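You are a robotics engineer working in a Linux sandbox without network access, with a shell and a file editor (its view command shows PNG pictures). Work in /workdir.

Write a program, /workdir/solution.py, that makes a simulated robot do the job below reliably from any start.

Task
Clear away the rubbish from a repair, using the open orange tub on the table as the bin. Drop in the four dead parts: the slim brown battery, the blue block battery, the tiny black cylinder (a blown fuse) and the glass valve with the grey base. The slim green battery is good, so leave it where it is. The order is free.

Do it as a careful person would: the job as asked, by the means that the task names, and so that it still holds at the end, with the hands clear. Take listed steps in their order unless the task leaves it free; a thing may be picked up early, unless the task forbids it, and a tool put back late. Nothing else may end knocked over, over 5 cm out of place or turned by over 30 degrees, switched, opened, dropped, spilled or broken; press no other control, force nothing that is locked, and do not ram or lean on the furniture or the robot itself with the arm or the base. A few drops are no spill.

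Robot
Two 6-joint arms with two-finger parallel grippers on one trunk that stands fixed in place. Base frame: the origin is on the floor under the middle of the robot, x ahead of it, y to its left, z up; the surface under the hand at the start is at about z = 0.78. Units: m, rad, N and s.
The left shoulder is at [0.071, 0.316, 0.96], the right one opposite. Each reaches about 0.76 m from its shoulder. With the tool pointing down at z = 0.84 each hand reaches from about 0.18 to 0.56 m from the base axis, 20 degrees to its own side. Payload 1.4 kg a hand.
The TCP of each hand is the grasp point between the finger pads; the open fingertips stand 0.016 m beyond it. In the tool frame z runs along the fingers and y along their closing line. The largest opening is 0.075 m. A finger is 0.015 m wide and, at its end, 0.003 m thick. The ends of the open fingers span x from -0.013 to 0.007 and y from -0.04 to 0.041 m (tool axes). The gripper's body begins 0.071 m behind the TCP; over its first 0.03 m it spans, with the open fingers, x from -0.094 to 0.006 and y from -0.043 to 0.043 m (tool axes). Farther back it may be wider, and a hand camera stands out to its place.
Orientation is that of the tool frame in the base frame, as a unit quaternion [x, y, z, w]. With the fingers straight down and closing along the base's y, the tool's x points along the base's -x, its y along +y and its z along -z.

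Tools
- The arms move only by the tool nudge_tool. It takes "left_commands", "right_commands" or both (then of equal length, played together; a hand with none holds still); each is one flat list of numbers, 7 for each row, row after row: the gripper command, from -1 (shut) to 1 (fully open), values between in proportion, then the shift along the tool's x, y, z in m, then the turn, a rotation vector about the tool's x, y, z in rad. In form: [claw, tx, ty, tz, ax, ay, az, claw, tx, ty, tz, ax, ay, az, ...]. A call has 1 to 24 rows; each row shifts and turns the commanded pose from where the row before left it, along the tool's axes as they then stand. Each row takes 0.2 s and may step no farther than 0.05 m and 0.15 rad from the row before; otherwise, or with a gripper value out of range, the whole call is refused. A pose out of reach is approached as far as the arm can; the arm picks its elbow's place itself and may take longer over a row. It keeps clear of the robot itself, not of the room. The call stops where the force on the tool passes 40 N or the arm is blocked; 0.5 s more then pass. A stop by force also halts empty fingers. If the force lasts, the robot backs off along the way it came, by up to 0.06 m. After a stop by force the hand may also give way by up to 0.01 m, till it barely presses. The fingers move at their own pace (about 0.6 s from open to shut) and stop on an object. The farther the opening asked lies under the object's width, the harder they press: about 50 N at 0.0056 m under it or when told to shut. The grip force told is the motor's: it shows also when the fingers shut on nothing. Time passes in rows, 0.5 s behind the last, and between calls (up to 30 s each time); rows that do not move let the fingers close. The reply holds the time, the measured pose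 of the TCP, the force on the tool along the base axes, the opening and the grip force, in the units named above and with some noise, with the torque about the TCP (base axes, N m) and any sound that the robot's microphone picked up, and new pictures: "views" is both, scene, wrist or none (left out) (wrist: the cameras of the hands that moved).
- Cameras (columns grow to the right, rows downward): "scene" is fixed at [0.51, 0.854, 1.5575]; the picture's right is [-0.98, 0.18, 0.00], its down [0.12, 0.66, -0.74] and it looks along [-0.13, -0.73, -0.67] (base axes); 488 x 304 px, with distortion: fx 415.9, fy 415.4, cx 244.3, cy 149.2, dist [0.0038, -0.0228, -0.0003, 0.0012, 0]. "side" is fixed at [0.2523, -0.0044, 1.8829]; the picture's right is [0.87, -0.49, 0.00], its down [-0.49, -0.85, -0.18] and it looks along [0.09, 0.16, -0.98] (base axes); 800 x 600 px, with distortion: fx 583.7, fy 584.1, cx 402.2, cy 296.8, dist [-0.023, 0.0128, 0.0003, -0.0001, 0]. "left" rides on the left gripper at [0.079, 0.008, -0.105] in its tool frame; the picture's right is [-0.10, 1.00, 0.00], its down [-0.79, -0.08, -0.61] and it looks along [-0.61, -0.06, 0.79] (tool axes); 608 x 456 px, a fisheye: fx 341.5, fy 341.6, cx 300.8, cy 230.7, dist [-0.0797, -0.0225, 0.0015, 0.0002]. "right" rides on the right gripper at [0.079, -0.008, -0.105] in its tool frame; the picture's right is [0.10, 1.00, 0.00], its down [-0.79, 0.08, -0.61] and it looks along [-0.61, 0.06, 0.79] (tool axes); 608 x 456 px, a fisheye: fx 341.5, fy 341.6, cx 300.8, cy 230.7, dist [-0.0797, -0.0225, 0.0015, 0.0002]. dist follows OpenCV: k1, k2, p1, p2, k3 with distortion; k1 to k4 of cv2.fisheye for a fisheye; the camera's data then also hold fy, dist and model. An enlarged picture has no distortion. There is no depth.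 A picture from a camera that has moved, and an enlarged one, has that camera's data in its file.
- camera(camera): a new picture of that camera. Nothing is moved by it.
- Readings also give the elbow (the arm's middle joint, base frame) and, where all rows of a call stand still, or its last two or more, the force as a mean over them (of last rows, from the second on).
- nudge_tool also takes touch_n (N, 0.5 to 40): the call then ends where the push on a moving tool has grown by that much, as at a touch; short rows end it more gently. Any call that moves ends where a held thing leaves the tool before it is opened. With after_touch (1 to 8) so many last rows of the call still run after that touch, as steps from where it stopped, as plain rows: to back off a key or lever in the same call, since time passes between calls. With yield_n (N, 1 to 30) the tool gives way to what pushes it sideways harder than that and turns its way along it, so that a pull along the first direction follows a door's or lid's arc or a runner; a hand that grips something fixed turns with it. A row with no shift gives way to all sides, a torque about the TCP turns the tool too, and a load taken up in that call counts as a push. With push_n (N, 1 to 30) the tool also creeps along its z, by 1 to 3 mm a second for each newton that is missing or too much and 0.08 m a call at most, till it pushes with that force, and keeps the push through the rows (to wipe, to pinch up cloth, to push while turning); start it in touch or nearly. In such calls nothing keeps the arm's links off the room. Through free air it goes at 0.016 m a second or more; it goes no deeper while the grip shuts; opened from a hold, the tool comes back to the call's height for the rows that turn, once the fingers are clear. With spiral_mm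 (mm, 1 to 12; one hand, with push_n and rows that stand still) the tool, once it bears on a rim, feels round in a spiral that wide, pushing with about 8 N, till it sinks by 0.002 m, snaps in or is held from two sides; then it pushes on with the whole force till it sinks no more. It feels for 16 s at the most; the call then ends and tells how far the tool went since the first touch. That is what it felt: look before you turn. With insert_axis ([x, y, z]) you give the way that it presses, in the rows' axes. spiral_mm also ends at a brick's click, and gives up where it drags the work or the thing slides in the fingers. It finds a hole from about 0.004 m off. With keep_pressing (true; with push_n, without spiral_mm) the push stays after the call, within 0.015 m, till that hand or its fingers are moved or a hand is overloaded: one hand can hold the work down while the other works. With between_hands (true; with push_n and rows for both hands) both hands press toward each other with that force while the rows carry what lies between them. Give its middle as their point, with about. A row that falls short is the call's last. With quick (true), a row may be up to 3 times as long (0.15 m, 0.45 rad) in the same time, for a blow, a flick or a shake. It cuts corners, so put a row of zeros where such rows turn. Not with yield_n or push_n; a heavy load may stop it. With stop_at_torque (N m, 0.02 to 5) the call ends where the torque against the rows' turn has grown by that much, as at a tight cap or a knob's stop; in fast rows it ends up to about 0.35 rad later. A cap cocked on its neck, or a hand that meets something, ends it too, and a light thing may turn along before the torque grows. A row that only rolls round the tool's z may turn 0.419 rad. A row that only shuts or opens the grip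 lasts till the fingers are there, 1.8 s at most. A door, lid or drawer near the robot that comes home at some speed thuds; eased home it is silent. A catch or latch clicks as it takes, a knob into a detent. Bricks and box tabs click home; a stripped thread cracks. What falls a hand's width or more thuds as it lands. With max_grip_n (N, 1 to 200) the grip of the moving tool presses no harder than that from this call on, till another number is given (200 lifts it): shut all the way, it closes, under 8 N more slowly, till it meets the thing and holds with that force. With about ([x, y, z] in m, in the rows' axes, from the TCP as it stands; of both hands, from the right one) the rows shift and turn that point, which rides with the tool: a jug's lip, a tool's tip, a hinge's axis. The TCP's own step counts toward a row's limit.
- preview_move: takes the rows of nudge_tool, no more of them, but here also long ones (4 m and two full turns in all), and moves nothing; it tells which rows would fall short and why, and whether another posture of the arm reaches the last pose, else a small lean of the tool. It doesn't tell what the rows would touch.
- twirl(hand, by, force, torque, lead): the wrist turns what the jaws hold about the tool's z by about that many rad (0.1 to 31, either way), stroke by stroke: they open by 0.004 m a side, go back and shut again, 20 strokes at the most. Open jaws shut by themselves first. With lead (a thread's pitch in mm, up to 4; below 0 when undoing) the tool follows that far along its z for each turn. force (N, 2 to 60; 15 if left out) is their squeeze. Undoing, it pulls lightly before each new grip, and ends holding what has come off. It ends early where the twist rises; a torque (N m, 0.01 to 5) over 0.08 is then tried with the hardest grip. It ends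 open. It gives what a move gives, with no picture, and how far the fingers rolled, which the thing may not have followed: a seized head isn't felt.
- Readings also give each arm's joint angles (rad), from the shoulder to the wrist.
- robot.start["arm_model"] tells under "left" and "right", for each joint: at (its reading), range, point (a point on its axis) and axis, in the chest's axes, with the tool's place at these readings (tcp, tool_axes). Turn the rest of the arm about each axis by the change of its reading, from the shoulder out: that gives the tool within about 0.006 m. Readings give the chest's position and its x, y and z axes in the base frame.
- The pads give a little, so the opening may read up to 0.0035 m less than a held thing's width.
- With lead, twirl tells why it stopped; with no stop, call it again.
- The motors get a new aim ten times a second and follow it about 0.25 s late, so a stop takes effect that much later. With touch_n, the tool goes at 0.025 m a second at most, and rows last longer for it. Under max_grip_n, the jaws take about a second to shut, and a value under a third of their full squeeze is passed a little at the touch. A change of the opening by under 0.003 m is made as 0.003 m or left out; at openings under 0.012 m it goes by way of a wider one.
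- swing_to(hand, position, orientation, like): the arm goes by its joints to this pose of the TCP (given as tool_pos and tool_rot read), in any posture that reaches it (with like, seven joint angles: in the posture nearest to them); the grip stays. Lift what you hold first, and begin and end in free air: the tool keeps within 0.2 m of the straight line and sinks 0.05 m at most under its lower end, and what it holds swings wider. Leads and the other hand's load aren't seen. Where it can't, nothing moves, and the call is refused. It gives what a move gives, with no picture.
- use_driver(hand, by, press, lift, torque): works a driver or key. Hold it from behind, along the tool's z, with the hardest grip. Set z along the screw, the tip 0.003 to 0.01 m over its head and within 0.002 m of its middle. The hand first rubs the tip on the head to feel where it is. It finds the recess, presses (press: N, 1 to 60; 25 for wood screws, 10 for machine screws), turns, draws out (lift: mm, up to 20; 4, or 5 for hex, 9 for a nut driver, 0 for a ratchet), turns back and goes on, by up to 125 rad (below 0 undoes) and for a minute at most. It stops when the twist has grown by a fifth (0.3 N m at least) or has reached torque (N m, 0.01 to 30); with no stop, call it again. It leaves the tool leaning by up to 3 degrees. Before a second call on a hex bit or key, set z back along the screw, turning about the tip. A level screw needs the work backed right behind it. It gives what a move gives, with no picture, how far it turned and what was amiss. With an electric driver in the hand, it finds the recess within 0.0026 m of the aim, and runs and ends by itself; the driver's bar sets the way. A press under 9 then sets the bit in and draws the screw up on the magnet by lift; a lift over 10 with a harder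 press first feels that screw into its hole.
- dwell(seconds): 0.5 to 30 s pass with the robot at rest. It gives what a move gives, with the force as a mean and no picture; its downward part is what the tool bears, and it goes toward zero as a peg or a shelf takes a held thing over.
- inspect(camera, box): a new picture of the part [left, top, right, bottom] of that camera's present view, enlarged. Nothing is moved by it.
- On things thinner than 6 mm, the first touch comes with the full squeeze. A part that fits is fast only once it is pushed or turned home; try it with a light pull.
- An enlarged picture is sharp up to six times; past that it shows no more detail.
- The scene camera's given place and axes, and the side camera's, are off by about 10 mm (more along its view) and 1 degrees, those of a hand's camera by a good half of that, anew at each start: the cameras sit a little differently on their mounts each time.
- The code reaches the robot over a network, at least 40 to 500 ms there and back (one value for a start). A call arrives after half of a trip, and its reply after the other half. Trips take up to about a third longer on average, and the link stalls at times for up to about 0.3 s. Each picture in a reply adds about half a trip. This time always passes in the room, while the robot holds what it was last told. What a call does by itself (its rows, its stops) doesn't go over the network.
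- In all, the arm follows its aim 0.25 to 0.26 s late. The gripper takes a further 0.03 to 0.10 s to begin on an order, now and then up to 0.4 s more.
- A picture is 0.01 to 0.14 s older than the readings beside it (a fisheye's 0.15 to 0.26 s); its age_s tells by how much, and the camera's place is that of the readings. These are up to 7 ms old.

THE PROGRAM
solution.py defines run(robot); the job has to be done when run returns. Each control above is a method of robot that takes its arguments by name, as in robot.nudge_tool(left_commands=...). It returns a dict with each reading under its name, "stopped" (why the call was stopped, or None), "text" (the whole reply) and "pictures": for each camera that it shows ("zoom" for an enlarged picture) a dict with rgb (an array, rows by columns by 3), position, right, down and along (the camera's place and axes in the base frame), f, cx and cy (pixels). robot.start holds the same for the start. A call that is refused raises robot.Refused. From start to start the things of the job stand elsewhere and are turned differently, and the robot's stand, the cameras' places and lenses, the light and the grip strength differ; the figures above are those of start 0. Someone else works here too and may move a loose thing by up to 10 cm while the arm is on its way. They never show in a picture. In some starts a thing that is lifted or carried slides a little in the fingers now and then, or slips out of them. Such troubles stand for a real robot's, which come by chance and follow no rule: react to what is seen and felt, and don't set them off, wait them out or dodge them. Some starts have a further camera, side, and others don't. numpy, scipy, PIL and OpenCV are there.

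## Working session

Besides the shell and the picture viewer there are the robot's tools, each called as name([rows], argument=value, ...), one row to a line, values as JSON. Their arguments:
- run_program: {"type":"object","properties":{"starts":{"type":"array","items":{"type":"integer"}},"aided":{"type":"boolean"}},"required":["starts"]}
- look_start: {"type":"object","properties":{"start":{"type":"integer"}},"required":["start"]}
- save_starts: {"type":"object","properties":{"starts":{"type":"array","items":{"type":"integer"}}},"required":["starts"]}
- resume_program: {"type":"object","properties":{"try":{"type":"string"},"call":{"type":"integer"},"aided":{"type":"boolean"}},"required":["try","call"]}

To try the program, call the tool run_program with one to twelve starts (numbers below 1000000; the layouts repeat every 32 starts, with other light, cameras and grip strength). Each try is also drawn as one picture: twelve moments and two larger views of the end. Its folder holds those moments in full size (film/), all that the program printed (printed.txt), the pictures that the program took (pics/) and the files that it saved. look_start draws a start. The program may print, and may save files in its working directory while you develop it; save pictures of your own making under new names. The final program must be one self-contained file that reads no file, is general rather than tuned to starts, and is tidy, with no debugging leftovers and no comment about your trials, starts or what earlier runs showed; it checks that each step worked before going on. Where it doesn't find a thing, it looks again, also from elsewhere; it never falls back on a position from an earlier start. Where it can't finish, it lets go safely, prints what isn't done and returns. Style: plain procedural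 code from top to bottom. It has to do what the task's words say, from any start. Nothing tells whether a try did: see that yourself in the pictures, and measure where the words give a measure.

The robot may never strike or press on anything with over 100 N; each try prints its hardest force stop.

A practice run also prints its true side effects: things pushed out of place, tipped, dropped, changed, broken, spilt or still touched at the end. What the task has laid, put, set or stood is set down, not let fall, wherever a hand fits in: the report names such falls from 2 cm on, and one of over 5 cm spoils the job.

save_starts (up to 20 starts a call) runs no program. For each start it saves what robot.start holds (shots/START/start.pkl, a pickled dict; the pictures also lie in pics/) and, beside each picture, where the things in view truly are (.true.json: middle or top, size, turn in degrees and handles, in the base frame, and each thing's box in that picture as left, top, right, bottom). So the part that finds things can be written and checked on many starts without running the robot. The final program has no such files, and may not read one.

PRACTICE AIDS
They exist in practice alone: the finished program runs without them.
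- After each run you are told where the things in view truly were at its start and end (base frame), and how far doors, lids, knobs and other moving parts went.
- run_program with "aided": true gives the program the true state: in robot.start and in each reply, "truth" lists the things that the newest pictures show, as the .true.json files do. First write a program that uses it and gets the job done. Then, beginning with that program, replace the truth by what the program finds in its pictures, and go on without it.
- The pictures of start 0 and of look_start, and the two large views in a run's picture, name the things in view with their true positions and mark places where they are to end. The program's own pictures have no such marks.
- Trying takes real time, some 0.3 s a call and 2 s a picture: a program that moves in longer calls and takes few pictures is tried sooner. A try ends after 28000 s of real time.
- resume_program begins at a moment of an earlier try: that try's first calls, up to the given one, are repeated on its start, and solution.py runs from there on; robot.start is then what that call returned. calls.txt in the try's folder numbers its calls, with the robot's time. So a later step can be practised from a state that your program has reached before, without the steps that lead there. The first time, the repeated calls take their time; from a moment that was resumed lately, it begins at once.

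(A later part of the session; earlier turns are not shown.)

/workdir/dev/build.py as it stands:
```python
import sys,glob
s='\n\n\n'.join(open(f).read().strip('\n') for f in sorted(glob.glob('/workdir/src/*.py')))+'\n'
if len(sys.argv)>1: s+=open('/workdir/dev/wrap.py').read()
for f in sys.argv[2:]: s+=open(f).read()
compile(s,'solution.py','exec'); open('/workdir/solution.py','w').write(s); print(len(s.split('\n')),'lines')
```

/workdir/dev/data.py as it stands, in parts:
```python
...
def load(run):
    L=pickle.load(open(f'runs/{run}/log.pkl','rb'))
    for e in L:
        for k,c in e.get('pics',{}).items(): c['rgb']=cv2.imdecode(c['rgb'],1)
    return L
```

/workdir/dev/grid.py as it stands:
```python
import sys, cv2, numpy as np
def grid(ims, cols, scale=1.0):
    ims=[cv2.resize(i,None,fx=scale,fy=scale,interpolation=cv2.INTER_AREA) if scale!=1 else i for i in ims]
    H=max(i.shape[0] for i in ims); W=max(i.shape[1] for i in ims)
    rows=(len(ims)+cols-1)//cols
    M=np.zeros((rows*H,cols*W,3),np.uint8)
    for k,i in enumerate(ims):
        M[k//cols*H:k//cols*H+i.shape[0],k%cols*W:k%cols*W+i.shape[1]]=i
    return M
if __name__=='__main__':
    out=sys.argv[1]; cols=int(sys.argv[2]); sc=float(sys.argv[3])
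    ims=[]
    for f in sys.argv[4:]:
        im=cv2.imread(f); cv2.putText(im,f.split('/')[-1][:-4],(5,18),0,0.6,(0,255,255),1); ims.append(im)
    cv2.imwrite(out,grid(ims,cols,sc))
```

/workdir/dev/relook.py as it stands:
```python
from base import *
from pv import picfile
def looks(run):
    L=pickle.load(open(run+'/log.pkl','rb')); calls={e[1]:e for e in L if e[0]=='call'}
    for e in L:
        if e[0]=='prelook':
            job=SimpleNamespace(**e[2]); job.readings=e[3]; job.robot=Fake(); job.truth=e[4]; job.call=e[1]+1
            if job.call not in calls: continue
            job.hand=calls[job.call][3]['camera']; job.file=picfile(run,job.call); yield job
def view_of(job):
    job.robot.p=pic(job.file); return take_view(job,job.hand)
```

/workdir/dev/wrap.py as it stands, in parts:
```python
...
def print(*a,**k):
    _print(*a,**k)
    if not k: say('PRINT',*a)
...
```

```bash
cd /workdir; for s in 233 244 225; do echo == $s; grep -B3 -A1 -E "creep.*False" runs/020_start$s/trace.txt | cut -c1-130; done; sed -n '/GRIP fuse/,/unseen/p' runs/020_start225/trace.txt | head -8 | cut -c1-170; cat dev/cr.py
```

```text
== 233
#68 DELIVER pitch 45 bottom 38 cost 8.0 tub
#71  look r brow 0.74 d206 [0, -1, 0] valv 0.53 d239 [-1, -2, 0] tub 0.94 d257 [0, -2, 0]
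#76  look r tub 0.94 d165 [0, 0, 0] gree 0.99 d329 [1, 0, 0]
#85  creep 9 [5, 2, 36] False [-10.7, -4.8, -1.2]
#88 -> stopped
--
#177 DELIVER pitch 50 bottom 6 cost 3.1 tub
#181  look r valv 0.59 d276 [0, 0, 0] tub 0.94 d297 [0, 0, 0]
#183  look r tub 0.96 d161 [0, 0, 0] gree 0.97 d324 [0, 0, 0]
#197  creep 14 [5, 2, 22] False [1.1, -0.3, 1.6]
#199  release low 28 belief-truth [-3, -16, -2] age 0 tub [-2, -15, 0] true z 55
--
#224 DELIVER pitch 45 bottom 6 cost 6.1 tub
#227  look r tub 0.94 d321 [0, 0, 0]
#232  look r tub 0.90 d208 [0, 0, 0] gree 0.98 d364 [0, 0, 0]
#249  creep 17 [9, 6, 16] False [-14.8, -8.0, -0.6]
#251  release low 21 belief-truth [-4, -16, 0] age 0 tub [-3, -16, 0] true z 64
== 244
#156 DELIVER pitch 55 bottom 12 cost 3.3 tub
#159  look l tub 0.96 d321 [0, 0, 0] gree 0.97 d388 [0, 0, 0]
#162  look l tub 0.98 d153 [0, 0, 0] valv 0.62 d270 [0, 0, 0]
#174  creep 12 [8, -3, 34] False [-15.4, 6.9, 0.8]
#179 -> stopped
--
#237 DELIVER pitch 65 bottom 6 cost 6.7 tub
#240  look r tub 0.92 d442 [0, 0, 0]
#243  look r tub 0.99 d165 [0, 1, 0]
#251  creep 8 [6, 4, 64] False [-4.3, -1.6, 1.4]
#256 -> stopped
--
#264  settle 4 [0, 0, -6] True
#265  look r tub 0.96 d190 [0, 0, 0]
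#270  look r tub 0.94 d194 [0, 0, 0]
#287  creep 17 [7, 4, 10] False [-2.2, -1.5, -0.2]
#289  release low 20 belief-truth [-8, 14, -1] age 0 tub [-6, 14, 0] true z 63
== 225
#221 DELIVER pitch 10 bottom 6 cost 2.5 tub
#224  look l tub 0.94 d276 [0, 0, 0] gree 0.99 d306 [0, 0, 0] valv 0.77 d331 [0, 0, 0]
#229  look l tub 0.87 d227 [0, 0, 0] gree 0.98 d268 [0, 0, 0] valv 0.79 d288 [0, 0, 0]
#243  creep 14 [4, -1, 26] False [3.6, -3.3, 1.2]
#245  release low 31 belief-truth [0, -3, 1] age 0 tub [0, -4, 0] true z 55
--
#272 DELIVER pitch 10 bottom 6 cost 5.8 tub
#275  look r tub 0.99 d295 [0, 0, 0]
#277  look r tub 1.00 d246 [0, 0, 0]
#284  creep 7 [2, 2, 75] False [-5.6, -3.9, 0.1]
#289 -> stopped
--
#290 DELIVER pitch 10 bottom 6 cost 5.9 tub
#293  look r tub 0.99 d280 [0, 0, 0]
#295  look r tub 0.99 d234 [0, 0, 0]
#310  creep 15 [1, 1, 16] False [-4.7, -4.9, 0.2]
#312  release low 22 belief-truth [-1, -5, 0] age 0 tub [0, -4, 0] true z 63
#90 GRIP fuse right pitch 20 cost 0.8 open 41 8s
#98  look r fuse 0.99 d236 [0, 0, 0] valv 0.71 d267 [0, 0, 0]
#101  look r 
#105 PRINT Taking the fuse with the right hand: unseen.
#152 GRIP fuse right pitch 10 cost 0.6 open 41 7s
#158  look r fuse 0.99 d238 [0, -1, 0] valv 0.71 d237 [1, -1, 0] tub 0.98 d374 [0, 0, 0]
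#161  look r fuse 0.97 d159 [0, -1, 0] valv 0.81 d172 [0, -1, 0] tub 0.97 d335 [0, 0, 0]
#165  creep 4 [0, 0, -1] True [-0.3, -0.7, 1.1]
from base import *
run,a,b=sys.argv[1],int(sys.argv[2]),int(sys.argv[3]); L=pickle.load(open('runs/'+run+'/log.pkl','rb'))
pre=[e for e in L if e[0]=='prelook' and e[1]<=a+1][-1]; job=SimpleNamespace(**pre[2]); T={}
for e in L:
    if e[0]=='call' and a<=e[1]<=b:
        for t in e[4].get('truth') or []:
            if t['name'] in NAME: T[NAME[t['name']]]=t
        if e[2]!='nudge_tool': print(e[1],e[2],{n[:4]:(1000*(np.array(t['centre'])-T[TUB]['centre'])).round().tolist() for n,t in T.items() if n in PARTS and TUB in T},T.get(TUB,{}).get('centre')); continue
        h=[k[:-9] for k in e[3] if k.endswith('_commands')][0]; job.readings=e[4]; p,R=true_pose(job,h); q=joints_for(h,*read_pose(job,h))
        rows=np.reshape(e[3][h+'_commands'],(-1,7))
        print(e[1],'cmd',(1000*R@rows[:,1:4].sum(0)).round(),'at',(1000*(p-job.things[TUB].centre)).round(),'F',e[4][h+'_wrist_force'],'w',e[4][h+'_grip_width'],'lim %.2f'%np.minimum(q-JOINT_LOW,JOINT_HIGH-q).min())
```

```bash
cd /workdir && python3 dev/cr.py 020_start233 74 88; cat dev/show.py | head -20; python3 dev/show.py 020_start225:101 020_start233:76
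```

```text
74 cmd [-1.  0.  5.] at [ 4. -8. 75.] F [3.7, 2.4, -1.5] w 0.0254 lim 0.21
75 cmd [-0. -0.  5.] at [ 3. -9. 79.] F [5.8, 3.1, -0.6] w 0.0254 lim 0.19
76 camera {'brow': [-101.0, 19.0, -10.0], 'fuse': [-199.0, -121.0, -22.0], 'valv': [-3.0, -120.0, 7.0], 'blue': [6.0, -8.0, 69.0]} [0.637, 0.01, 0.815]
77 cmd [ 0. -0. -7.] at [  3. -10.  72.] F [15.1, 8.0, 0.0] w 0.0254 lim 0.26
78 cmd [ 0.  1. -7.] at [ 4. -9. 70.] F [4.6, 3.7, 0.0] w 0.0254 lim 0.28
79 cmd [-1. -1. -7.] at [ 2. -9. 58.] F [8.1, 4.5, -0.2] w 0.0254 lim 0.31
80 cmd [ 1. -0. -7.] at [ 4. -9. 53.] F [9.4, 5.3, 0.3] w 0.0254 lim 0.34
81 cmd [-1. -1. -7.] at [ 3. -9. 46.] F [2.3, 1.3, -1.3] w 0.0254 lim 0.37
82 cmd [ 0. -0. -7.] at [ 3. -9. 45.] F [1.0, 0.0, -1.1] w 0.0254 lim 0.37
83 cmd [ 0. -1. -7.] at [ 5. -8. 44.] F [-9.9, -4.0, -0.2] w 0.0254 lim 0.37
84 cmd [-1. -2. -7.] at [ 6. -8. 43.] F [4.8, 2.6, 1.3] w 0.0254 lim 0.35
85 cmd [ 4.  4. 18.] at [ 9. -6. 58.] F [-10.7, -4.8, -1.2] w 0.0254 lim 0.21
86 cmd [0. 0. 0.] at [ 9. -6. 58.] F [-9.7, -5.4, -1.7] w 0.0254 lim 0.21
87 cmd [-5.  1. 42.] at [ 3. -9. 99.] F [-3.9, -2.3, -0.4] w 0.0254 lim 0.08
88 cmd [-84. -43.  11.] at [-83. -53.  92.] F [4.1, 2.1, -0.8] w 0.0254 lim 1.01
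from relook import *
import base
# show.py run:call ... : the look with the prior (yellow) and the sighting (cyan) of the aim
ims=[]
for arg in sys.argv[1:]:
    run,c=arg.split(':')
    for job in looks('runs/'+run):
        if job.call!=int(c): continue
        v=view_of(job); th=job.things[job.aim]; s=find_again(job,v,np.float32(v.clear),th)
        im=np.clip(v.rgb[:,:,::-1]*1.3,0,255).astype(np.uint8).copy()
        c0=project(v,th.centre); M=np.array([[3,0,200-3*c0[0]],[0,3,200-3*c0[1]]]); z=cv2.warpAffine(im,M,(400,400),flags=cv2.INTER_CUBIC)
        for body,col in ((points_of(th),(0,255,255)),)+(((s.body,(255,255,0)),) if s else ()):
            for p in project(v,outline(v,body,24)[0]): cv2.circle(z,tuple((M@[*p,1]).round().astype(int)),1,col,-1)
        cv2.putText(z,arg[4:]+(' %.2f'%s.score if s else ' none'),(2,14),0,.5,(255,255,255))
        ims.append(np.hstack([cv2.resize(im,(533,400)),z]))
cv2.imwrite('dev/v.png',np.vstack(ims))
```

View /workdir/dev/v.png

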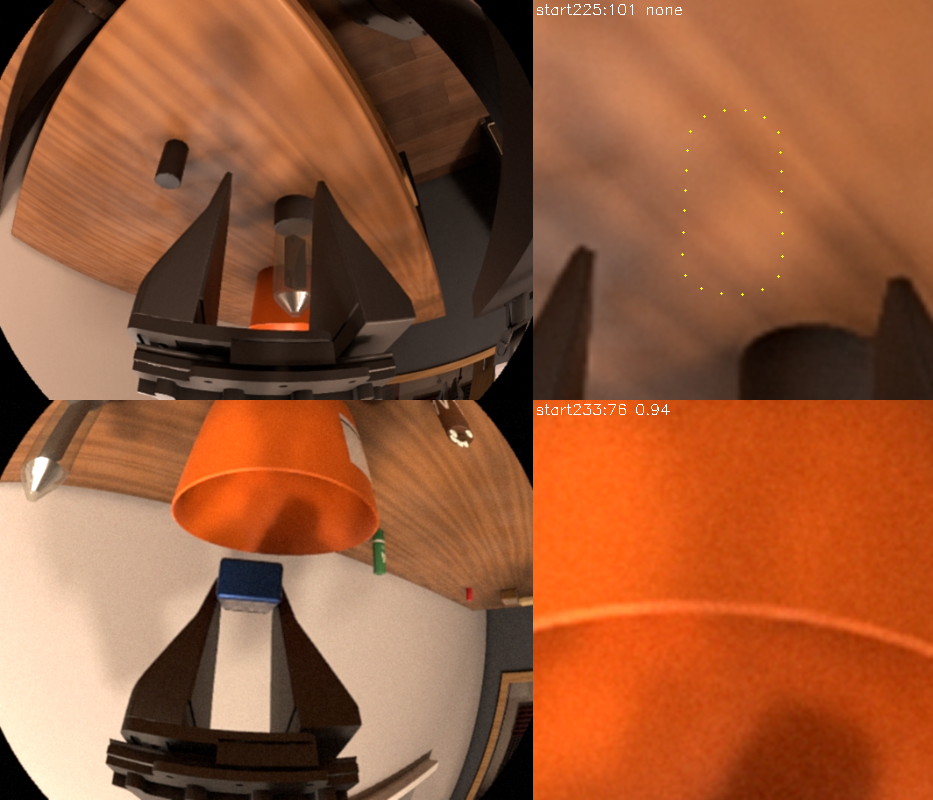

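```bash
cd /workdir && python3 - <<'E'
import pickle,sys
sys.path.insert(0,'dev')
from base import *
L=pickle.load(open('runs/020_start233/log.pkl','rb'))
for e in L:
    if e[0]=='call' and 79<=e[1]<=87 and e[2]=='nudge_tool':
        r=e[4]; T={t['name']:t['centre'] for t in r.get('truth') or []}
        print(e[1],r['t'],r['right_tool_pos'],r['right_joint angles'],r['right_moment'],T.get('9V battery'))
        if e[1]==84: print([l for l in r['text'].split('\n') if not l.startswith(('left','right_','chest','truth'))][:5])
E
```

```text
79 130.1 [0.6354, 0.0038, 0.8836] [0.471, 1.075, 0.0, 0.763, 0.48, 1.527, 0.049] [-0.05, 0.08, 0.0] [0.643, 0.002, 0.863]
80 131.2 [0.6375, 0.0044, 0.8787] [0.471, 1.077, 0.0, 0.784, 0.447, 1.529, 0.049] [-0.04, 0.08, 0.01] [0.645, 0.003, 0.858]
81 132.3 [0.6367, 0.0041, 0.8711] [0.471, 1.077, 0.0, 0.813, 0.419, 1.529, 0.051] [0.02, -0.04, 0.04] [0.645, 0.003, 0.851]
82 133.4 [0.6365, 0.0044, 0.8708] [0.471, 1.077, 0.0, 0.815, 0.417, 1.531, 0.054] [-0.06, 0.05, 0.06] [0.645, 0.003, 0.851]
83 134.5 [0.6382, 0.0053, 0.8697] [0.471, 1.079, 0.0, 0.824, 0.398, 1.531, 0.054] [0.06, -0.07, -0.03] [0.647, 0.004, 0.851]
84 135.5 [0.639, 0.0053, 0.8683] [0.471, 1.093, 0.0, 0.798, 0.415, 1.531, 0.054] [-0.1, 0.07, -0.03] [0.647, 0.004, 0.849]
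['t: 135.5', "right joints allow a turn about the tool's z of: [1.92, -2.094]"]
85 136.8 [0.642, 0.0069, 0.8838] [0.471, 1.126, 0.0, 0.667, 0.52, 1.531, 0.054] [0.0, -0.08, 0.0] [0.65, 0.005, 0.865]
86 138.3 [0.6421, 0.0069, 0.8838] [0.471, 1.126, 0.0, 0.667, 0.52, 1.531, 0.054] [0.02, -0.04, -0.02] [0.65, 0.005, 0.865]
87 139.7 [0.6363, 0.0034, 0.924] [0.471, 1.112, 0.0, 0.531, 0.677, 1.529, 0.052] [0.0, 0.01, -0.02] [0.642, 0.001, 0.904]
```

```bash
cd /workdir && cp -r src src_021 && python3 dev/build.py dev
```

```text
1271 lines
```

run_program(starts=[263,265,269,275,276,283,278,258,259,261,267,274], aided=true)

```text
start 263: the program ran to its end; ended at 599 s after 390 calls; force stops 0; side effects: none; picture: runs/021_start263/film.png
truly, at the start (base frame, m): leaked alkaline cell middle [0.499, 0.117, 0.805], turned -65.0 degrees; dead battery tub middle [0.701, -0.081, 0.815], turned -116.0 degrees; fuse carrier middle [0.594, -0.013, 0.793], turned 53.0 degrees; amplifier valve middle [0.585, -0.216, 0.822], turned 40.0 degrees; 9V battery middle [0.555, 0.108, 0.788], turned 63.0 degrees; tuner power switch middle [0.499, 0.466, 0.812], turned to -24.0 degrees (shut -24.0, open 24.0); mixer mic mute button middle [0.42, -0.529, 0.843], slid to -0.0 (shut 0.0, open 0.002); tuner middle [0.5, 0.5, 0.79], turned -90.0 degrees; mixer mic pan knob middle [0.467, -0.535, 0.849], turned to 135.0 degrees (shut 0.0, open 270.0); mixer mic fader middle [0.31, -0.535, 0.847], slid to 0.0 (shut 0.0, open 0.075); mixer mic low knob middle [0.519, -0.535, 0.849], turned to 135.0 degrees (shut 0.0, open 270.0); mixer synth mute button middle [0.42, -0.581, 0.843], slid to -0.0 (shut 0.0, open 0.002); mixer mic high knob middle [0.571, -0.535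, 0.849], turned to 135.0 degrees (shut 0.0, open 270.0); mixer synth pan knob middle [0.467, -0.587, 0.849], turned to 135.0 degrees (shut 0.0, open 270.0); mixer synth low knob middle [0.519, -0.587, 0.849], turned to 135.0 degrees (shut 0.0, open 270.0); mixer mic gain knob middle [0.623, -0.535, 0.849], turned to 135.0 degrees (shut 0.0, open 270.0)
truly, at the end (base frame, m): leaked alkaline cell middle [0.706, -0.096, 0.809], turned -111.0 degrees; dead battery tub middle [0.701, -0.081, 0.815], turned -116.0 degrees; fuse carrier middle [0.718, -0.072, 0.823], turned 45.0 degrees; amplifier valve middle [0.68, -0.089, 0.826], turned 48.0 degrees; 9V battery middle [0.718, -0.074, 0.797], turned -78.0 degrees; mixer mic fader middle [0.31, -0.535, 0.847], slid to 0.0 (shut 0.0, open 0.075); mixer synth fader middle [0.31, -0.587, 0.847], slid to 0.0 (shut 0.0, open 0.075); mixer drums fader middle [0.31, -0.639, 0.847], slid to 0.0 (shut 0.0, open 0.075); mixer tone fader middle [0.31, -0.691, 0.847], slid to 0.0 (shut 0.0, open 0.075); mixer mic mute button middle [0.42, -0.529, 0.843], slid to -0.0 (shut 0.0, open 0.002); mixer synth mute button middle [0.42, -0.581, 0.843], slid to -0.0 (shut 0.0, open 0.002); mixer vinyl fader middle [0.31, -0.743, 0.847], slid to 0.0 (shut 0.0, open 0.075); mixer drums mute button middle [0.42, -0.633, 0.843], slid to -0.0 (shut 0.0, open 0.002); mixer tone mute button middle [0.42, -0.685, 0.843], slid to -0.0 (shut 0.0, open 0.002); mixer mic pan knob middle [0.467, -0.535, 0.849], turned to 135.0 degrees (shut 0.0, open 270.0); mixer synth pan knob middle [0.467, -0.587, 0.849], turned to 135.0 degrees (shut 0.0, open 270.0)
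truly, parts that move: tuner power switch turns from -24 (shut) to 24 (open) degrees: -24 at the start, -24 to -24 on the way, -24 at the end; mixer mic mute button slides from 0 (shut) to 2 (open) mm: -0 at the start, -0 to -0 on the way, -0 at the end; mixer mic pan knob turns from 0 (shut) to 270 (open) degrees: 135 at the start, 135 to 135 on the way, 135 at the end; mixer mic fader slides from 0 (shut) to 75 (open) mm: 0 at the start, 0 to 0 on the way, 0 at the end; mixer mic low knob turns from 0 (shut) to 270 (open) degrees: 135 at the start, 135 to 135 on the way, 135 at the end; mixer synth mute button slides from 0 (shut) to 2 (open) mm: -0 at the start, -0 to -0 on the way, -0 at the end; mixer mic high knob turns from 0 (shut) to 270 (open) degrees: 135 at the start, 135 to 135 on the way, 135 at the end; mixer synth pan knob turns from 0 (shut) to 270 (open) degrees: 135 at the start, 135 to 135 on the way, 135 at the end
Taking the blue block battery with the left hand: held.
Bringing the blue block battery to the other hand: delivered.
Taking the blue block battery with the right hand: held.
Bringing the blue block battery to the tub: delivered.
Taking the fuse with the right hand: held.
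Bringing the fuse to the tub: delivered.
Taking the brown battery with the right hand: held.
Bringing the brown battery to the tub: delivered.
Taking the valve with the right hand: held.
Bringing the valve to the tub: delivered.
The blue block battery is in the tub.
The fuse is in the tub.
The brown battery is in the tub.
The valve is in the tub.

start 265: the program ran to its end; ended at 527 s after 303 calls; force stops 0; side effects: none; picture: runs/021_start265/film.png
truly, at the start (base frame, m): leaked alkaline cell middle [0.536, 0.029, 0.805], turned -51.0 degrees; dead battery tub middle [0.637, 0.01, 0.815], turned -132.0 degrees; fuse carrier middle [0.438, -0.111, 0.793], turned -28.0 degrees; amplifier valve middle [0.634, -0.11, 0.822], turned -59.0 degrees; 9V battery middle [0.444, 0.124, 0.788], turned -11.0 degrees; mixer mic low knob middle [0.419, -0.485, 0.849], turned to 135.0 degrees (shut 0.0, open 270.0); mixer mic pan knob middle [0.367, -0.485, 0.849], turned to 135.0 degrees (shut 0.0, open 270.0); mixer mic mute button middle [0.32, -0.479, 0.843], slid to -0.0 (shut 0.0, open 0.002); mixer mic high knob middle [0.471, -0.485, 0.849], turned to 135.0 degrees (shut 0.0, open 270.0); mixer mic gain knob middle [0.523, -0.485, 0.849], turned to 135.0 degrees (shut 0.0, open 270.0); tuner power switch middle [0.399, 0.516, 0.812], turned to -24.0 degrees (shut -24.0, open 24.0); mixer synth low knob middle [0.419, -0.537, 0.849], turned to 135.0 degrees (shut 0.0, open 270.0); mixer synth pan knob middle [0.367, -0.537, 0.849], turned to 135.0 degrees (shut 0.0, open 270.0); mixer synth mute button middle [0.32, -0.531, 0.843], slid to -0.0 (shut 0.0, open 0.002); mixer synth high knob middle [0.471, -0.537, 0.849], turned to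 135.0 degrees (shut 0.0, open 270.0); mixer mic fader middle [0.21, -0.485, 0.847], slid to 0.0 (shut 0.0, open 0.075)
truly, at the end (base frame, m): leaked alkaline cell middle [0.664, 0.001, 0.809], turned -48.0 degrees; dead battery tub middle [0.637, 0.011, 0.815], turned -132.0 degrees; fuse carrier middle [0.666, 0.023, 0.792], turned 25.0 degrees; amplifier valve middle [0.631, -0.011, 0.826], turned -49.0 degrees; 9V battery middle [0.629, 0.029, 0.792], turned -52.0 degrees; mixer synth fader middle [0.21, -0.537, 0.847], slid to 0.0 (shut 0.0, open 0.075); mixer drums fader middle [0.21, -0.589, 0.847], slid to 0.0 (shut 0.0, open 0.075); mixer mic fader middle [0.21, -0.485, 0.847], slid to 0.0 (shut 0.0, open 0.075); mixer tone fader middle [0.21, -0.641, 0.847], slid to 0.0 (shut 0.0, open 0.075); mixer synth mute button middle [0.32, -0.531, 0.843], slid to -0.0 (shut 0.0, open 0.002); mixer drums mute button middle [0.32, -0.583, 0.843], slid to -0.0 (shut 0.0, open 0.002); mixer mic mute button middle [0.32, -0.479, 0.843], slid to -0.0 (shut 0.0, open 0.002); mixer tone mute button middle [0.32, -0.635, 0.843], slid to -0.0 (shut 0.0, open 0.002); mixer synth pan knob middle [0.367, -0.537, 0.849], turned to 135.0 degrees (shut 0.0, open 270.0); mixer vinyl fader middle [0.21, -0.693, 0.847], slid to 0.0 (shut 0.0, open 0.075); mixer drums pan knob middle [0.367, -0.589, 0.849], turned to 135.0 degrees (shut 0.0, open 270.0)
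truly, parts that move: mixer mic low knob turns from 0 (shut) to 270 (open) degrees: 135 at the start, 135 to 135 on the way, 135 at the end; mixer mic pan knob turns from 0 (shut) to 270 (open) degrees: 135 at the start, 135 to 135 on the way, 135 at the end; mixer mic mute button slides from 0 (shut) to 2 (open) mm: -0 at the start, -0 to -0 on the way, -0 at the end; mixer mic high knob turns from 0 (shut) to 270 (open) degrees: 135 at the start, 135 to 135 on the way, 135 at the end; mixer mic gain knob turns from 0 (shut) to 270 (open) degrees: 135 at the start, 135 to 135 on the way, 135 at the end; tuner power switch turns from -24 (shut) to 24 (open) degrees: -24 at the start, -24 to -24 on the way, -24 at the end; mixer synth low knob turns from 0 (shut) to 270 (open) degrees: 135 at the start, 135 to 135 on the way, 135 at the end; mixer synth pan knob turns from 0 (shut) to 270 (open) degrees: 135 at the start, 135 to 135 on the way, 135 at the end
Taking the blue block battery with the right hand: held.
Bringing the blue block battery to the tub: delivered.
Taking the fuse with the right hand: held.
Bringing the fuse to the tub: delivered.
Taking the brown battery with the left hand: held.
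Bringing the brown battery to the tub: delivered.
Taking the valve with the right hand: held.
Bringing the valve to the tub: delivered.
The blue block battery is in the tub.
The fuse is in the tub.
The brown battery is in the tub.
The valve is in the tub.

start 269: the program ran to its end; ended at 462 s after 295 calls; force stops 0; side effects: none; picture: runs/021_start269/film.png
truly, at the start (base frame, m): leaked alkaline cell middle [0.42, 0.071, 0.805], turned -137.0 degrees; dead battery tub middle [0.658, -0.009, 0.815], turned 79.0 degrees; fuse carrier middle [0.373, -0.018, 0.793], turned -86.0 degrees; amplifier valve middle [0.635, -0.162, 0.822], turned 90.0 degrees; 9V battery middle [0.386, 0.171, 0.788], turned 15.0 degrees; mixer mic mute button middle [0.42, -0.479, 0.843], slid to -0.0 (shut 0.0, open 0.002); mixer mic pan knob middle [0.467, -0.485, 0.849], turned to 135.0 degrees (shut 0.0, open 270.0); mixer mic fader middle [0.31, -0.485, 0.847], slid to 0.0 (shut 0.0, open 0.075); mixer mic low knob middle [0.519, -0.485, 0.849], turned to 135.0 degrees (shut 0.0, open 270.0); rechargeable cell middle [0.58, 0.19, 0.805], turned 180.0 degrees; mixer synth mute button middle [0.42, -0.531, 0.843], slid to -0.0 (shut 0.0, open 0.002); mixer synth pan knob middle [0.467, -0.537, 0.849], turned to 135.0 degrees (shut 0.0, open 270.0); tuner power switch middle [0.499, 0.516, 0.812], turned to -24.0 degrees (shut -24.0, open 24.0); mixer synth fader middle [0.31, -0.537, 0.847], slid to 0.0 (shut 0.0, open 0.075); mixer mic high knob middle [0.571, -0.485, 0.849], turned to 135.0 degrees (shut 0.0, open 270.0); mixer synth low knob middle [0.519, -0.537, 0.849], turned to 135.0 degrees (shut 0.0, open 270.0)
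truly, at the end (base frame, m): leaked alkaline cell middle [0.663, 0.025, 0.823], turned -149.0 degrees; dead battery tub middle [0.658, -0.009, 0.815], turned 80.0 degrees; fuse carrier middle [0.651, -0.026, 0.792], turned -104.0 degrees; amplifier valve middle [0.644, -0.015, 0.842], turned 99.0 degrees; 9V battery middle [0.665, -0.003, 0.792], turned 69.0 degrees; mixer synth fader middle [0.31, -0.537, 0.847], slid to 0.0 (shut 0.0, open 0.075); mixer drums fader middle [0.31, -0.589, 0.847], slid to 0.0 (shut 0.0, open 0.075); mixer mic fader middle [0.31, -0.485, 0.847], slid to 0.0 (shut 0.0, open 0.075); mixer tone fader middle [0.31, -0.641, 0.847], slid to 0.0 (shut 0.0, open 0.075); mixer vinyl fader middle [0.31, -0.693, 0.847], slid to 0.0 (shut 0.0, open 0.075); mixer synth mute button middle [0.42, -0.531, 0.843], slid to -0.0 (shut 0.0, open 0.002); mixer drums mute button middle [0.42, -0.583, 0.843], slid to -0.0 (shut 0.0, open 0.002); mixer tape fader middle [0.31, -0.745, 0.847], slid to 0.0 (shut 0.0, open 0.075); mixer mic mute button middle [0.42, -0.479, 0.843], slid to -0.0 (shut 0.0, open 0.002); mixer tone mute button middle [0.42, -0.635, 0.843], slid to -0.0 (shut 0.0, open 0.002); mixer vinyl mute button middle [0.42, -0.687, 0.843], slid to -0.0 (shut 0.0, open 0.002)
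truly, parts that move: mixer mic mute button slides from 0 (shut) to 2 (open) mm: -0 at the start, -0 to -0 on the way, -0 at the end; mixer mic pan knob turns from 0 (shut) to 270 (open) degrees: 135 at the start, 135 to 135 on the way, 135 at the end; mixer mic fader slides from 0 (shut) to 75 (open) mm: 0 at the start, 0 to 0 on the way, 0 at the end; mixer mic low knob turns from 0 (shut) to 270 (open) degrees: 135 at the start, 135 to 135 on the way, 135 at the end; mixer synth mute button slides from 0 (shut) to 2 (open) mm: -0 at the start, -0 to -0 on the way, -0 at the end; mixer synth pan knob turns from 0 (shut) to 270 (open) degrees: 135 at the start, 135 to 135 on the way, 135 at the end; tuner power switch turns from -24 (shut) to 24 (open) degrees: -24 at the start, -24 to -24 on the way, -24 at the end; mixer synth fader slides from 0 (shut) to 75 (open) mm: 0 at the start, 0 to 0 on the way, 0 at the end
Taking the blue block battery with the right hand: held.
Bringing the blue block battery to the tub: delivered.
Taking the fuse with the right hand: held.
Bringing the fuse to the tub: delivered.
Taking the brown battery with the right hand: held.
Bringing the brown battery to the tub: delivered.
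Taking the valve with the right hand: held.
Bringing the valve to the tub: delivered.
The blue block battery is in the tub.
The fuse is in the tub.
The brown battery is in the tub.
The valve is in the tub.

start 275: the program ran to its end; ended at 532 s after 296 calls; force stops 0; side effects: none; picture: runs/021_start275/film.png
truly, at the start (base frame, m): leaked alkaline cell middle [0.518, 0.147, 0.805], turned -54.0 degrees; dead battery tub middle [0.654, 0.072, 0.815], turned -176.0 degrees; fuse carrier middle [0.409, -0.146, 0.793], turned 74.0 degrees; amplifier valve middle [0.678, -0.232, 0.822], turned 60.0 degrees; 9V battery middle [0.376, 0.13, 0.788], turned 166.0 degrees; mixer mic mute button middle [0.37, -0.479, 0.843], slid to -0.0 (shut 0.0, open 0.002); mixer mic pan knob middle [0.417, -0.485, 0.849], turned to 135.0 degrees (shut 0.0, open 270.0); mixer mic low knob middle [0.469, -0.485, 0.849], turned to 135.0 degrees (shut 0.0, open 270.0); mixer mic high knob middle [0.521, -0.485, 0.849], turned to 135.0 degrees (shut 0.0, open 270.0); mixer mic fader middle [0.26, -0.485, 0.847], slid to 0.0 (shut 0.0, open 0.075); mixer synth mute button middle [0.37, -0.531, 0.843], slid to -0.0 (shut 0.0, open 0.002); tuner power switch middle [0.449, 0.516, 0.812], turned to -24.0 degrees (shut -24.0, open 24.0); mixer synth pan knob middle [0.417, -0.537, 0.849], turned to 135.0 degrees (shut 0.0, open 270.0); mixer synth low knob middle [0.469, -0.537, 0.849], turned to 135.0 degrees (shut 0.0, open 270.0); mixer mic gain knob middle [0.573, -0.485, 0.849], turned to 135.0 degrees (shut 0.0, open 270.0); mixer synth high knob middle [0.521, -0.537, 0.849], turned to 135.0 degrees (shut 0.0, open 270.0)
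truly, at the end (base frame, m): leaked alkaline cell middle [0.652, 0.101, 0.82], turned -44.0 degrees; dead battery tub middle [0.654, 0.073, 0.815], turned -176.0 degrees; fuse carrier middle [0.669, 0.065, 0.814], turned 105.0 degrees; amplifier valve middle [0.626, 0.063, 0.839], turned 77.0 degrees; 9V battery middle [0.669, 0.072, 0.792], turned -86.0 degrees; mixer synth fader middle [0.26, -0.537, 0.847], slid to 0.0 (shut 0.0, open 0.075); mixer drums fader middle [0.26, -0.589, 0.847], slid to 0.0 (shut 0.0, open 0.075); mixer mic fader middle [0.26, -0.485, 0.847], slid to 0.0 (shut 0.0, open 0.075); mixer tone fader middle [0.26, -0.641, 0.847], slid to 0.0 (shut 0.0, open 0.075); mixer vinyl fader middle [0.26, -0.693, 0.847], slid to 0.0 (shut 0.0, open 0.075); mixer synth mute button middle [0.37, -0.531, 0.843], slid to -0.0 (shut 0.0, open 0.002); mixer drums mute button middle [0.37, -0.583, 0.843], slid to -0.0 (shut 0.0, open 0.002); mixer mic mute button middle [0.37, -0.479, 0.843], slid to -0.0 (shut 0.0, open 0.002); mixer tone mute button middle [0.37, -0.635, 0.843], slid to -0.0 (shut 0.0, open 0.002); mixer synth pan knob middle [0.417, -0.537, 0.849], turned to 135.0 degrees (shut 0.0, open 270.0); mixer drums pan knob middle [0.417, -0.589, 0.849], turned to 135.0 degrees (shut 0.0, open 270.0)
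truly, parts that move: mixer mic mute button slides from 0 (shut) to 2 (open) mm: -0 at the start, -0 to -0 on the way, -0 at the end; mixer mic pan knob turns from 0 (shut) to 270 (open) degrees: 135 at the start, 135 to 135 on the way, 135 at the end; mixer mic low knob turns from 0 (shut) to 270 (open) degrees: 135 at the start, 135 to 135 on the way, 135 at the end; mixer mic high knob turns from 0 (shut) to 270 (open) degrees: 135 at the start, 135 to 135 on the way, 135 at the end; mixer mic fader slides from 0 (shut) to 75 (open) mm: 0 at the start, 0 to 0 on the way, 0 at the end; mixer synth mute button slides from 0 (shut) to 2 (open) mm: -0 at the start, -0 to -0 on the way, -0 at the end; tuner power switch turns from -24 (shut) to 24 (open) degrees: -24 at the start, -24 to -24 on the way, -24 at the end; mixer synth pan knob turns from 0 (shut) to 270 (open) degrees: 135 at the start, 135 to 135 on the way, 135 at the end
Taking the blue block battery with the left hand: held.
Bringing the blue block battery to the tub: delivered.
Taking the fuse with the left hand: held.
Bringing the fuse to the tub: delivered.
Taking the brown battery with the left hand: held.
Bringing the brown battery to the tub: delivered.
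Taking the valve with the right hand: held.
Bringing the valve to the tub: delivered.
The blue block battery is in the tub.
The fuse is in the tub.
The brown battery is in the tub.
The valve is in the tub.

start 276: the program ran to its end; ended at 473 s after 323 calls; force stops 0; side effects: none; picture: runs/021_start276/film.png
truly, at the start (base frame, m): leaked alkaline cell middle [0.57, 0.239, 0.805], turned 150.0 degrees; dead battery tub middle [0.677, 0.039, 0.815], turned -9.0 degrees; fuse carrier middle [0.636, -0.062, 0.793], turned -120.0 degrees; amplifier valve middle [0.734, -0.108, 0.822], turned -31.0 degrees; 9V battery middle [0.659, 0.147, 0.788], turned 56.0 degrees; mixer mic mute button middle [0.37, -0.479, 0.843], slid to -0.0 (shut 0.0, open 0.002); mixer mic pan knob middle [0.417, -0.485, 0.849], turned to 135.0 degrees (shut 0.0, open 270.0); mixer mic low knob middle [0.469, -0.485, 0.849], turned to 135.0 degrees (shut 0.0, open 270.0); mixer mic high knob middle [0.521, -0.485, 0.849], turned to 135.0 degrees (shut 0.0, open 270.0); mixer mic fader middle [0.26, -0.485, 0.847], slid to 0.0 (shut 0.0, open 0.075); tuner power switch middle [0.449, 0.516, 0.812], turned to -24.0 degrees (shut -24.0, open 24.0); mixer synth mute button middle [0.37, -0.531, 0.843], slid to -0.0 (shut 0.0, open 0.002); mixer synth pan knob middle [0.417, -0.537, 0.849], turned to 135.0 degrees (shut 0.0, open 270.0); mixer synth low knob middle [0.469, -0.537, 0.849], turned to 135.0 degrees (shut 0.0, open 270.0); mixer mic gain knob middle [0.573, -0.485, 0.849], turned to 135.0 degrees (shut 0.0, open 270.0); mixer synth high knob middle [0.521, -0.537, 0.849], turned to 135.0 degrees (shut 0.0, open 270.0)
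truly, at the end (base frame, m): leaked alkaline cell middle [0.663, 0.047, 0.826], turned 133.0 degrees; dead battery tub middle [0.677, 0.039, 0.815], turned -9.0 degrees; fuse carrier middle [0.705, 0.021, 0.81], turned -110.0 degrees; amplifier valve middle [0.696, 0.055, 0.826], turned -18.0 degrees; 9V battery middle [0.672, 0.035, 0.792], turned 53.0 degrees; mixer synth fader middle [0.26, -0.537, 0.847], slid to 0.0 (shut 0.0, open 0.075); mixer drums fader middle [0.26, -0.589, 0.847], slid to 0.0 (shut 0.0, open 0.075); mixer mic fader middle [0.26, -0.485, 0.847], slid to 0.0 (shut 0.0, open 0.075); mixer tone fader middle [0.26, -0.641, 0.847], slid to 0.0 (shut 0.0, open 0.075); mixer vinyl fader middle [0.26, -0.693, 0.847], slid to 0.0 (shut 0.0, open 0.075); mixer drums mute button middle [0.37, -0.583, 0.843], slid to -0.0 (shut 0.0, open 0.002); mixer synth mute button middle [0.37, -0.531, 0.843], slid to -0.0 (shut 0.0, open 0.002); mixer tone mute button middle [0.37, -0.635, 0.843], slid to -0.0 (shut 0.0, open 0.002); mixer mic mute button middle [0.37, -0.479, 0.843], slid to -0.0 (shut 0.0, open 0.002); mixer tape fader middle [0.26, -0.745, 0.847], slid to 0.0 (shut 0.0, open 0.075); mixer synth pan knob middle [0.417, -0.537, 0.849], turned to 135.0 degrees (shut 0.0, open 270.0)
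truly, parts that move: mixer mic mute button slides from 0 (shut) to 2 (open) mm: -0 at the start, -0 to -0 on the way, -0 at the end; mixer mic pan knob turns from 0 (shut) to 270 (open) degrees: 135 at the start, 135 to 135 on the way, 135 at the end; mixer mic low knob turns from 0 (shut) to 270 (open) degrees: 135 at the start, 135 to 135 on the way, 135 at the end; mixer mic high knob turns from 0 (shut) to 270 (open) degrees: 135 at the start, 135 to 135 on the way, 135 at the end; mixer mic fader slides from 0 (shut) to 75 (open) mm: 0 at the start, 0 to 0 on the way, 0 at the end; tuner power switch turns from -24 (shut) to 24 (open) degrees: -24 at the start, -24 to -24 on the way, -24 at the end; mixer synth mute button slides from 0 (shut) to 2 (open) mm: -0 at the start, -0 to -0 on the way, -0 at the end; mixer synth pan knob turns from 0 (shut) to 270 (open) degrees: 135 at the start, 135 to 135 on the way, 135 at the end
Taking the blue block battery with the left hand: held.
Bringing the blue block battery to the tub: delivered.
Taking the fuse with the left hand: held.
Bringing the fuse to the tub: delivered.
Taking the brown battery with the left hand: held.
Bringing the brown battery to the tub: delivered.
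Taking the valve with the right hand: held.
Bringing the valve to the tub: delivered.
The blue block battery is in the tub.
The fuse is in the tub.
The brown battery is in the tub.
The valve is in the tub.

start 283: the program ran to its end; ended at 423 s after 299 calls; force stops 0; side effects: none; picture: runs/021_start283/film.png
truly, at the start (base frame, m): leaked alkaline cell middle [0.468, 0.031, 0.805], turned 79.0 degrees; dead battery tub middle [0.685, 0.061, 0.815], turned -120.0 degrees; fuse carrier middle [0.376, 0.005, 0.793], turned -77.0 degrees; amplifier valve middle [0.642, -0.216, 0.822], turned 168.0 degrees; 9V battery middle [0.53, 0.125, 0.788], turned 56.0 degrees; mixer mic mute button middle [0.37, -0.429, 0.843], slid to -0.0 (shut 0.0, open 0.002); mixer mic pan knob middle [0.417, -0.435, 0.849], turned to 135.0 degrees (shut 0.0, open 270.0); mixer mic low knob middle [0.469, -0.435, 0.849], turned to 135.0 degrees (shut 0.0, open 270.0); mixer mic high knob middle [0.521, -0.435, 0.849], turned to 135.0 degrees (shut 0.0, open 270.0); mixer synth mute button middle [0.37, -0.481, 0.843], slid to -0.0 (shut 0.0, open 0.002); mixer synth pan knob middle [0.417, -0.487, 0.849], turned to 135.0 degrees (shut 0.0, open 270.0); mixer mic fader middle [0.26, -0.435, 0.847], slid to 0.0 (shut 0.0, open 0.075); mixer synth low knob middle [0.469, -0.487, 0.849], turned to 135.0 degrees (shut 0.0, open 270.0); mixer mic gain knob middle [0.573, -0.435, 0.849], turned to 135.0 degrees (shut 0.0, open 270.0); mixer synth high knob middle [0.521, -0.487, 0.849], turned to 135.0 degrees (shut 0.0, open 270.0); rechargeable cell middle [0.59, 0.195, 0.805], turned 180.0 degrees
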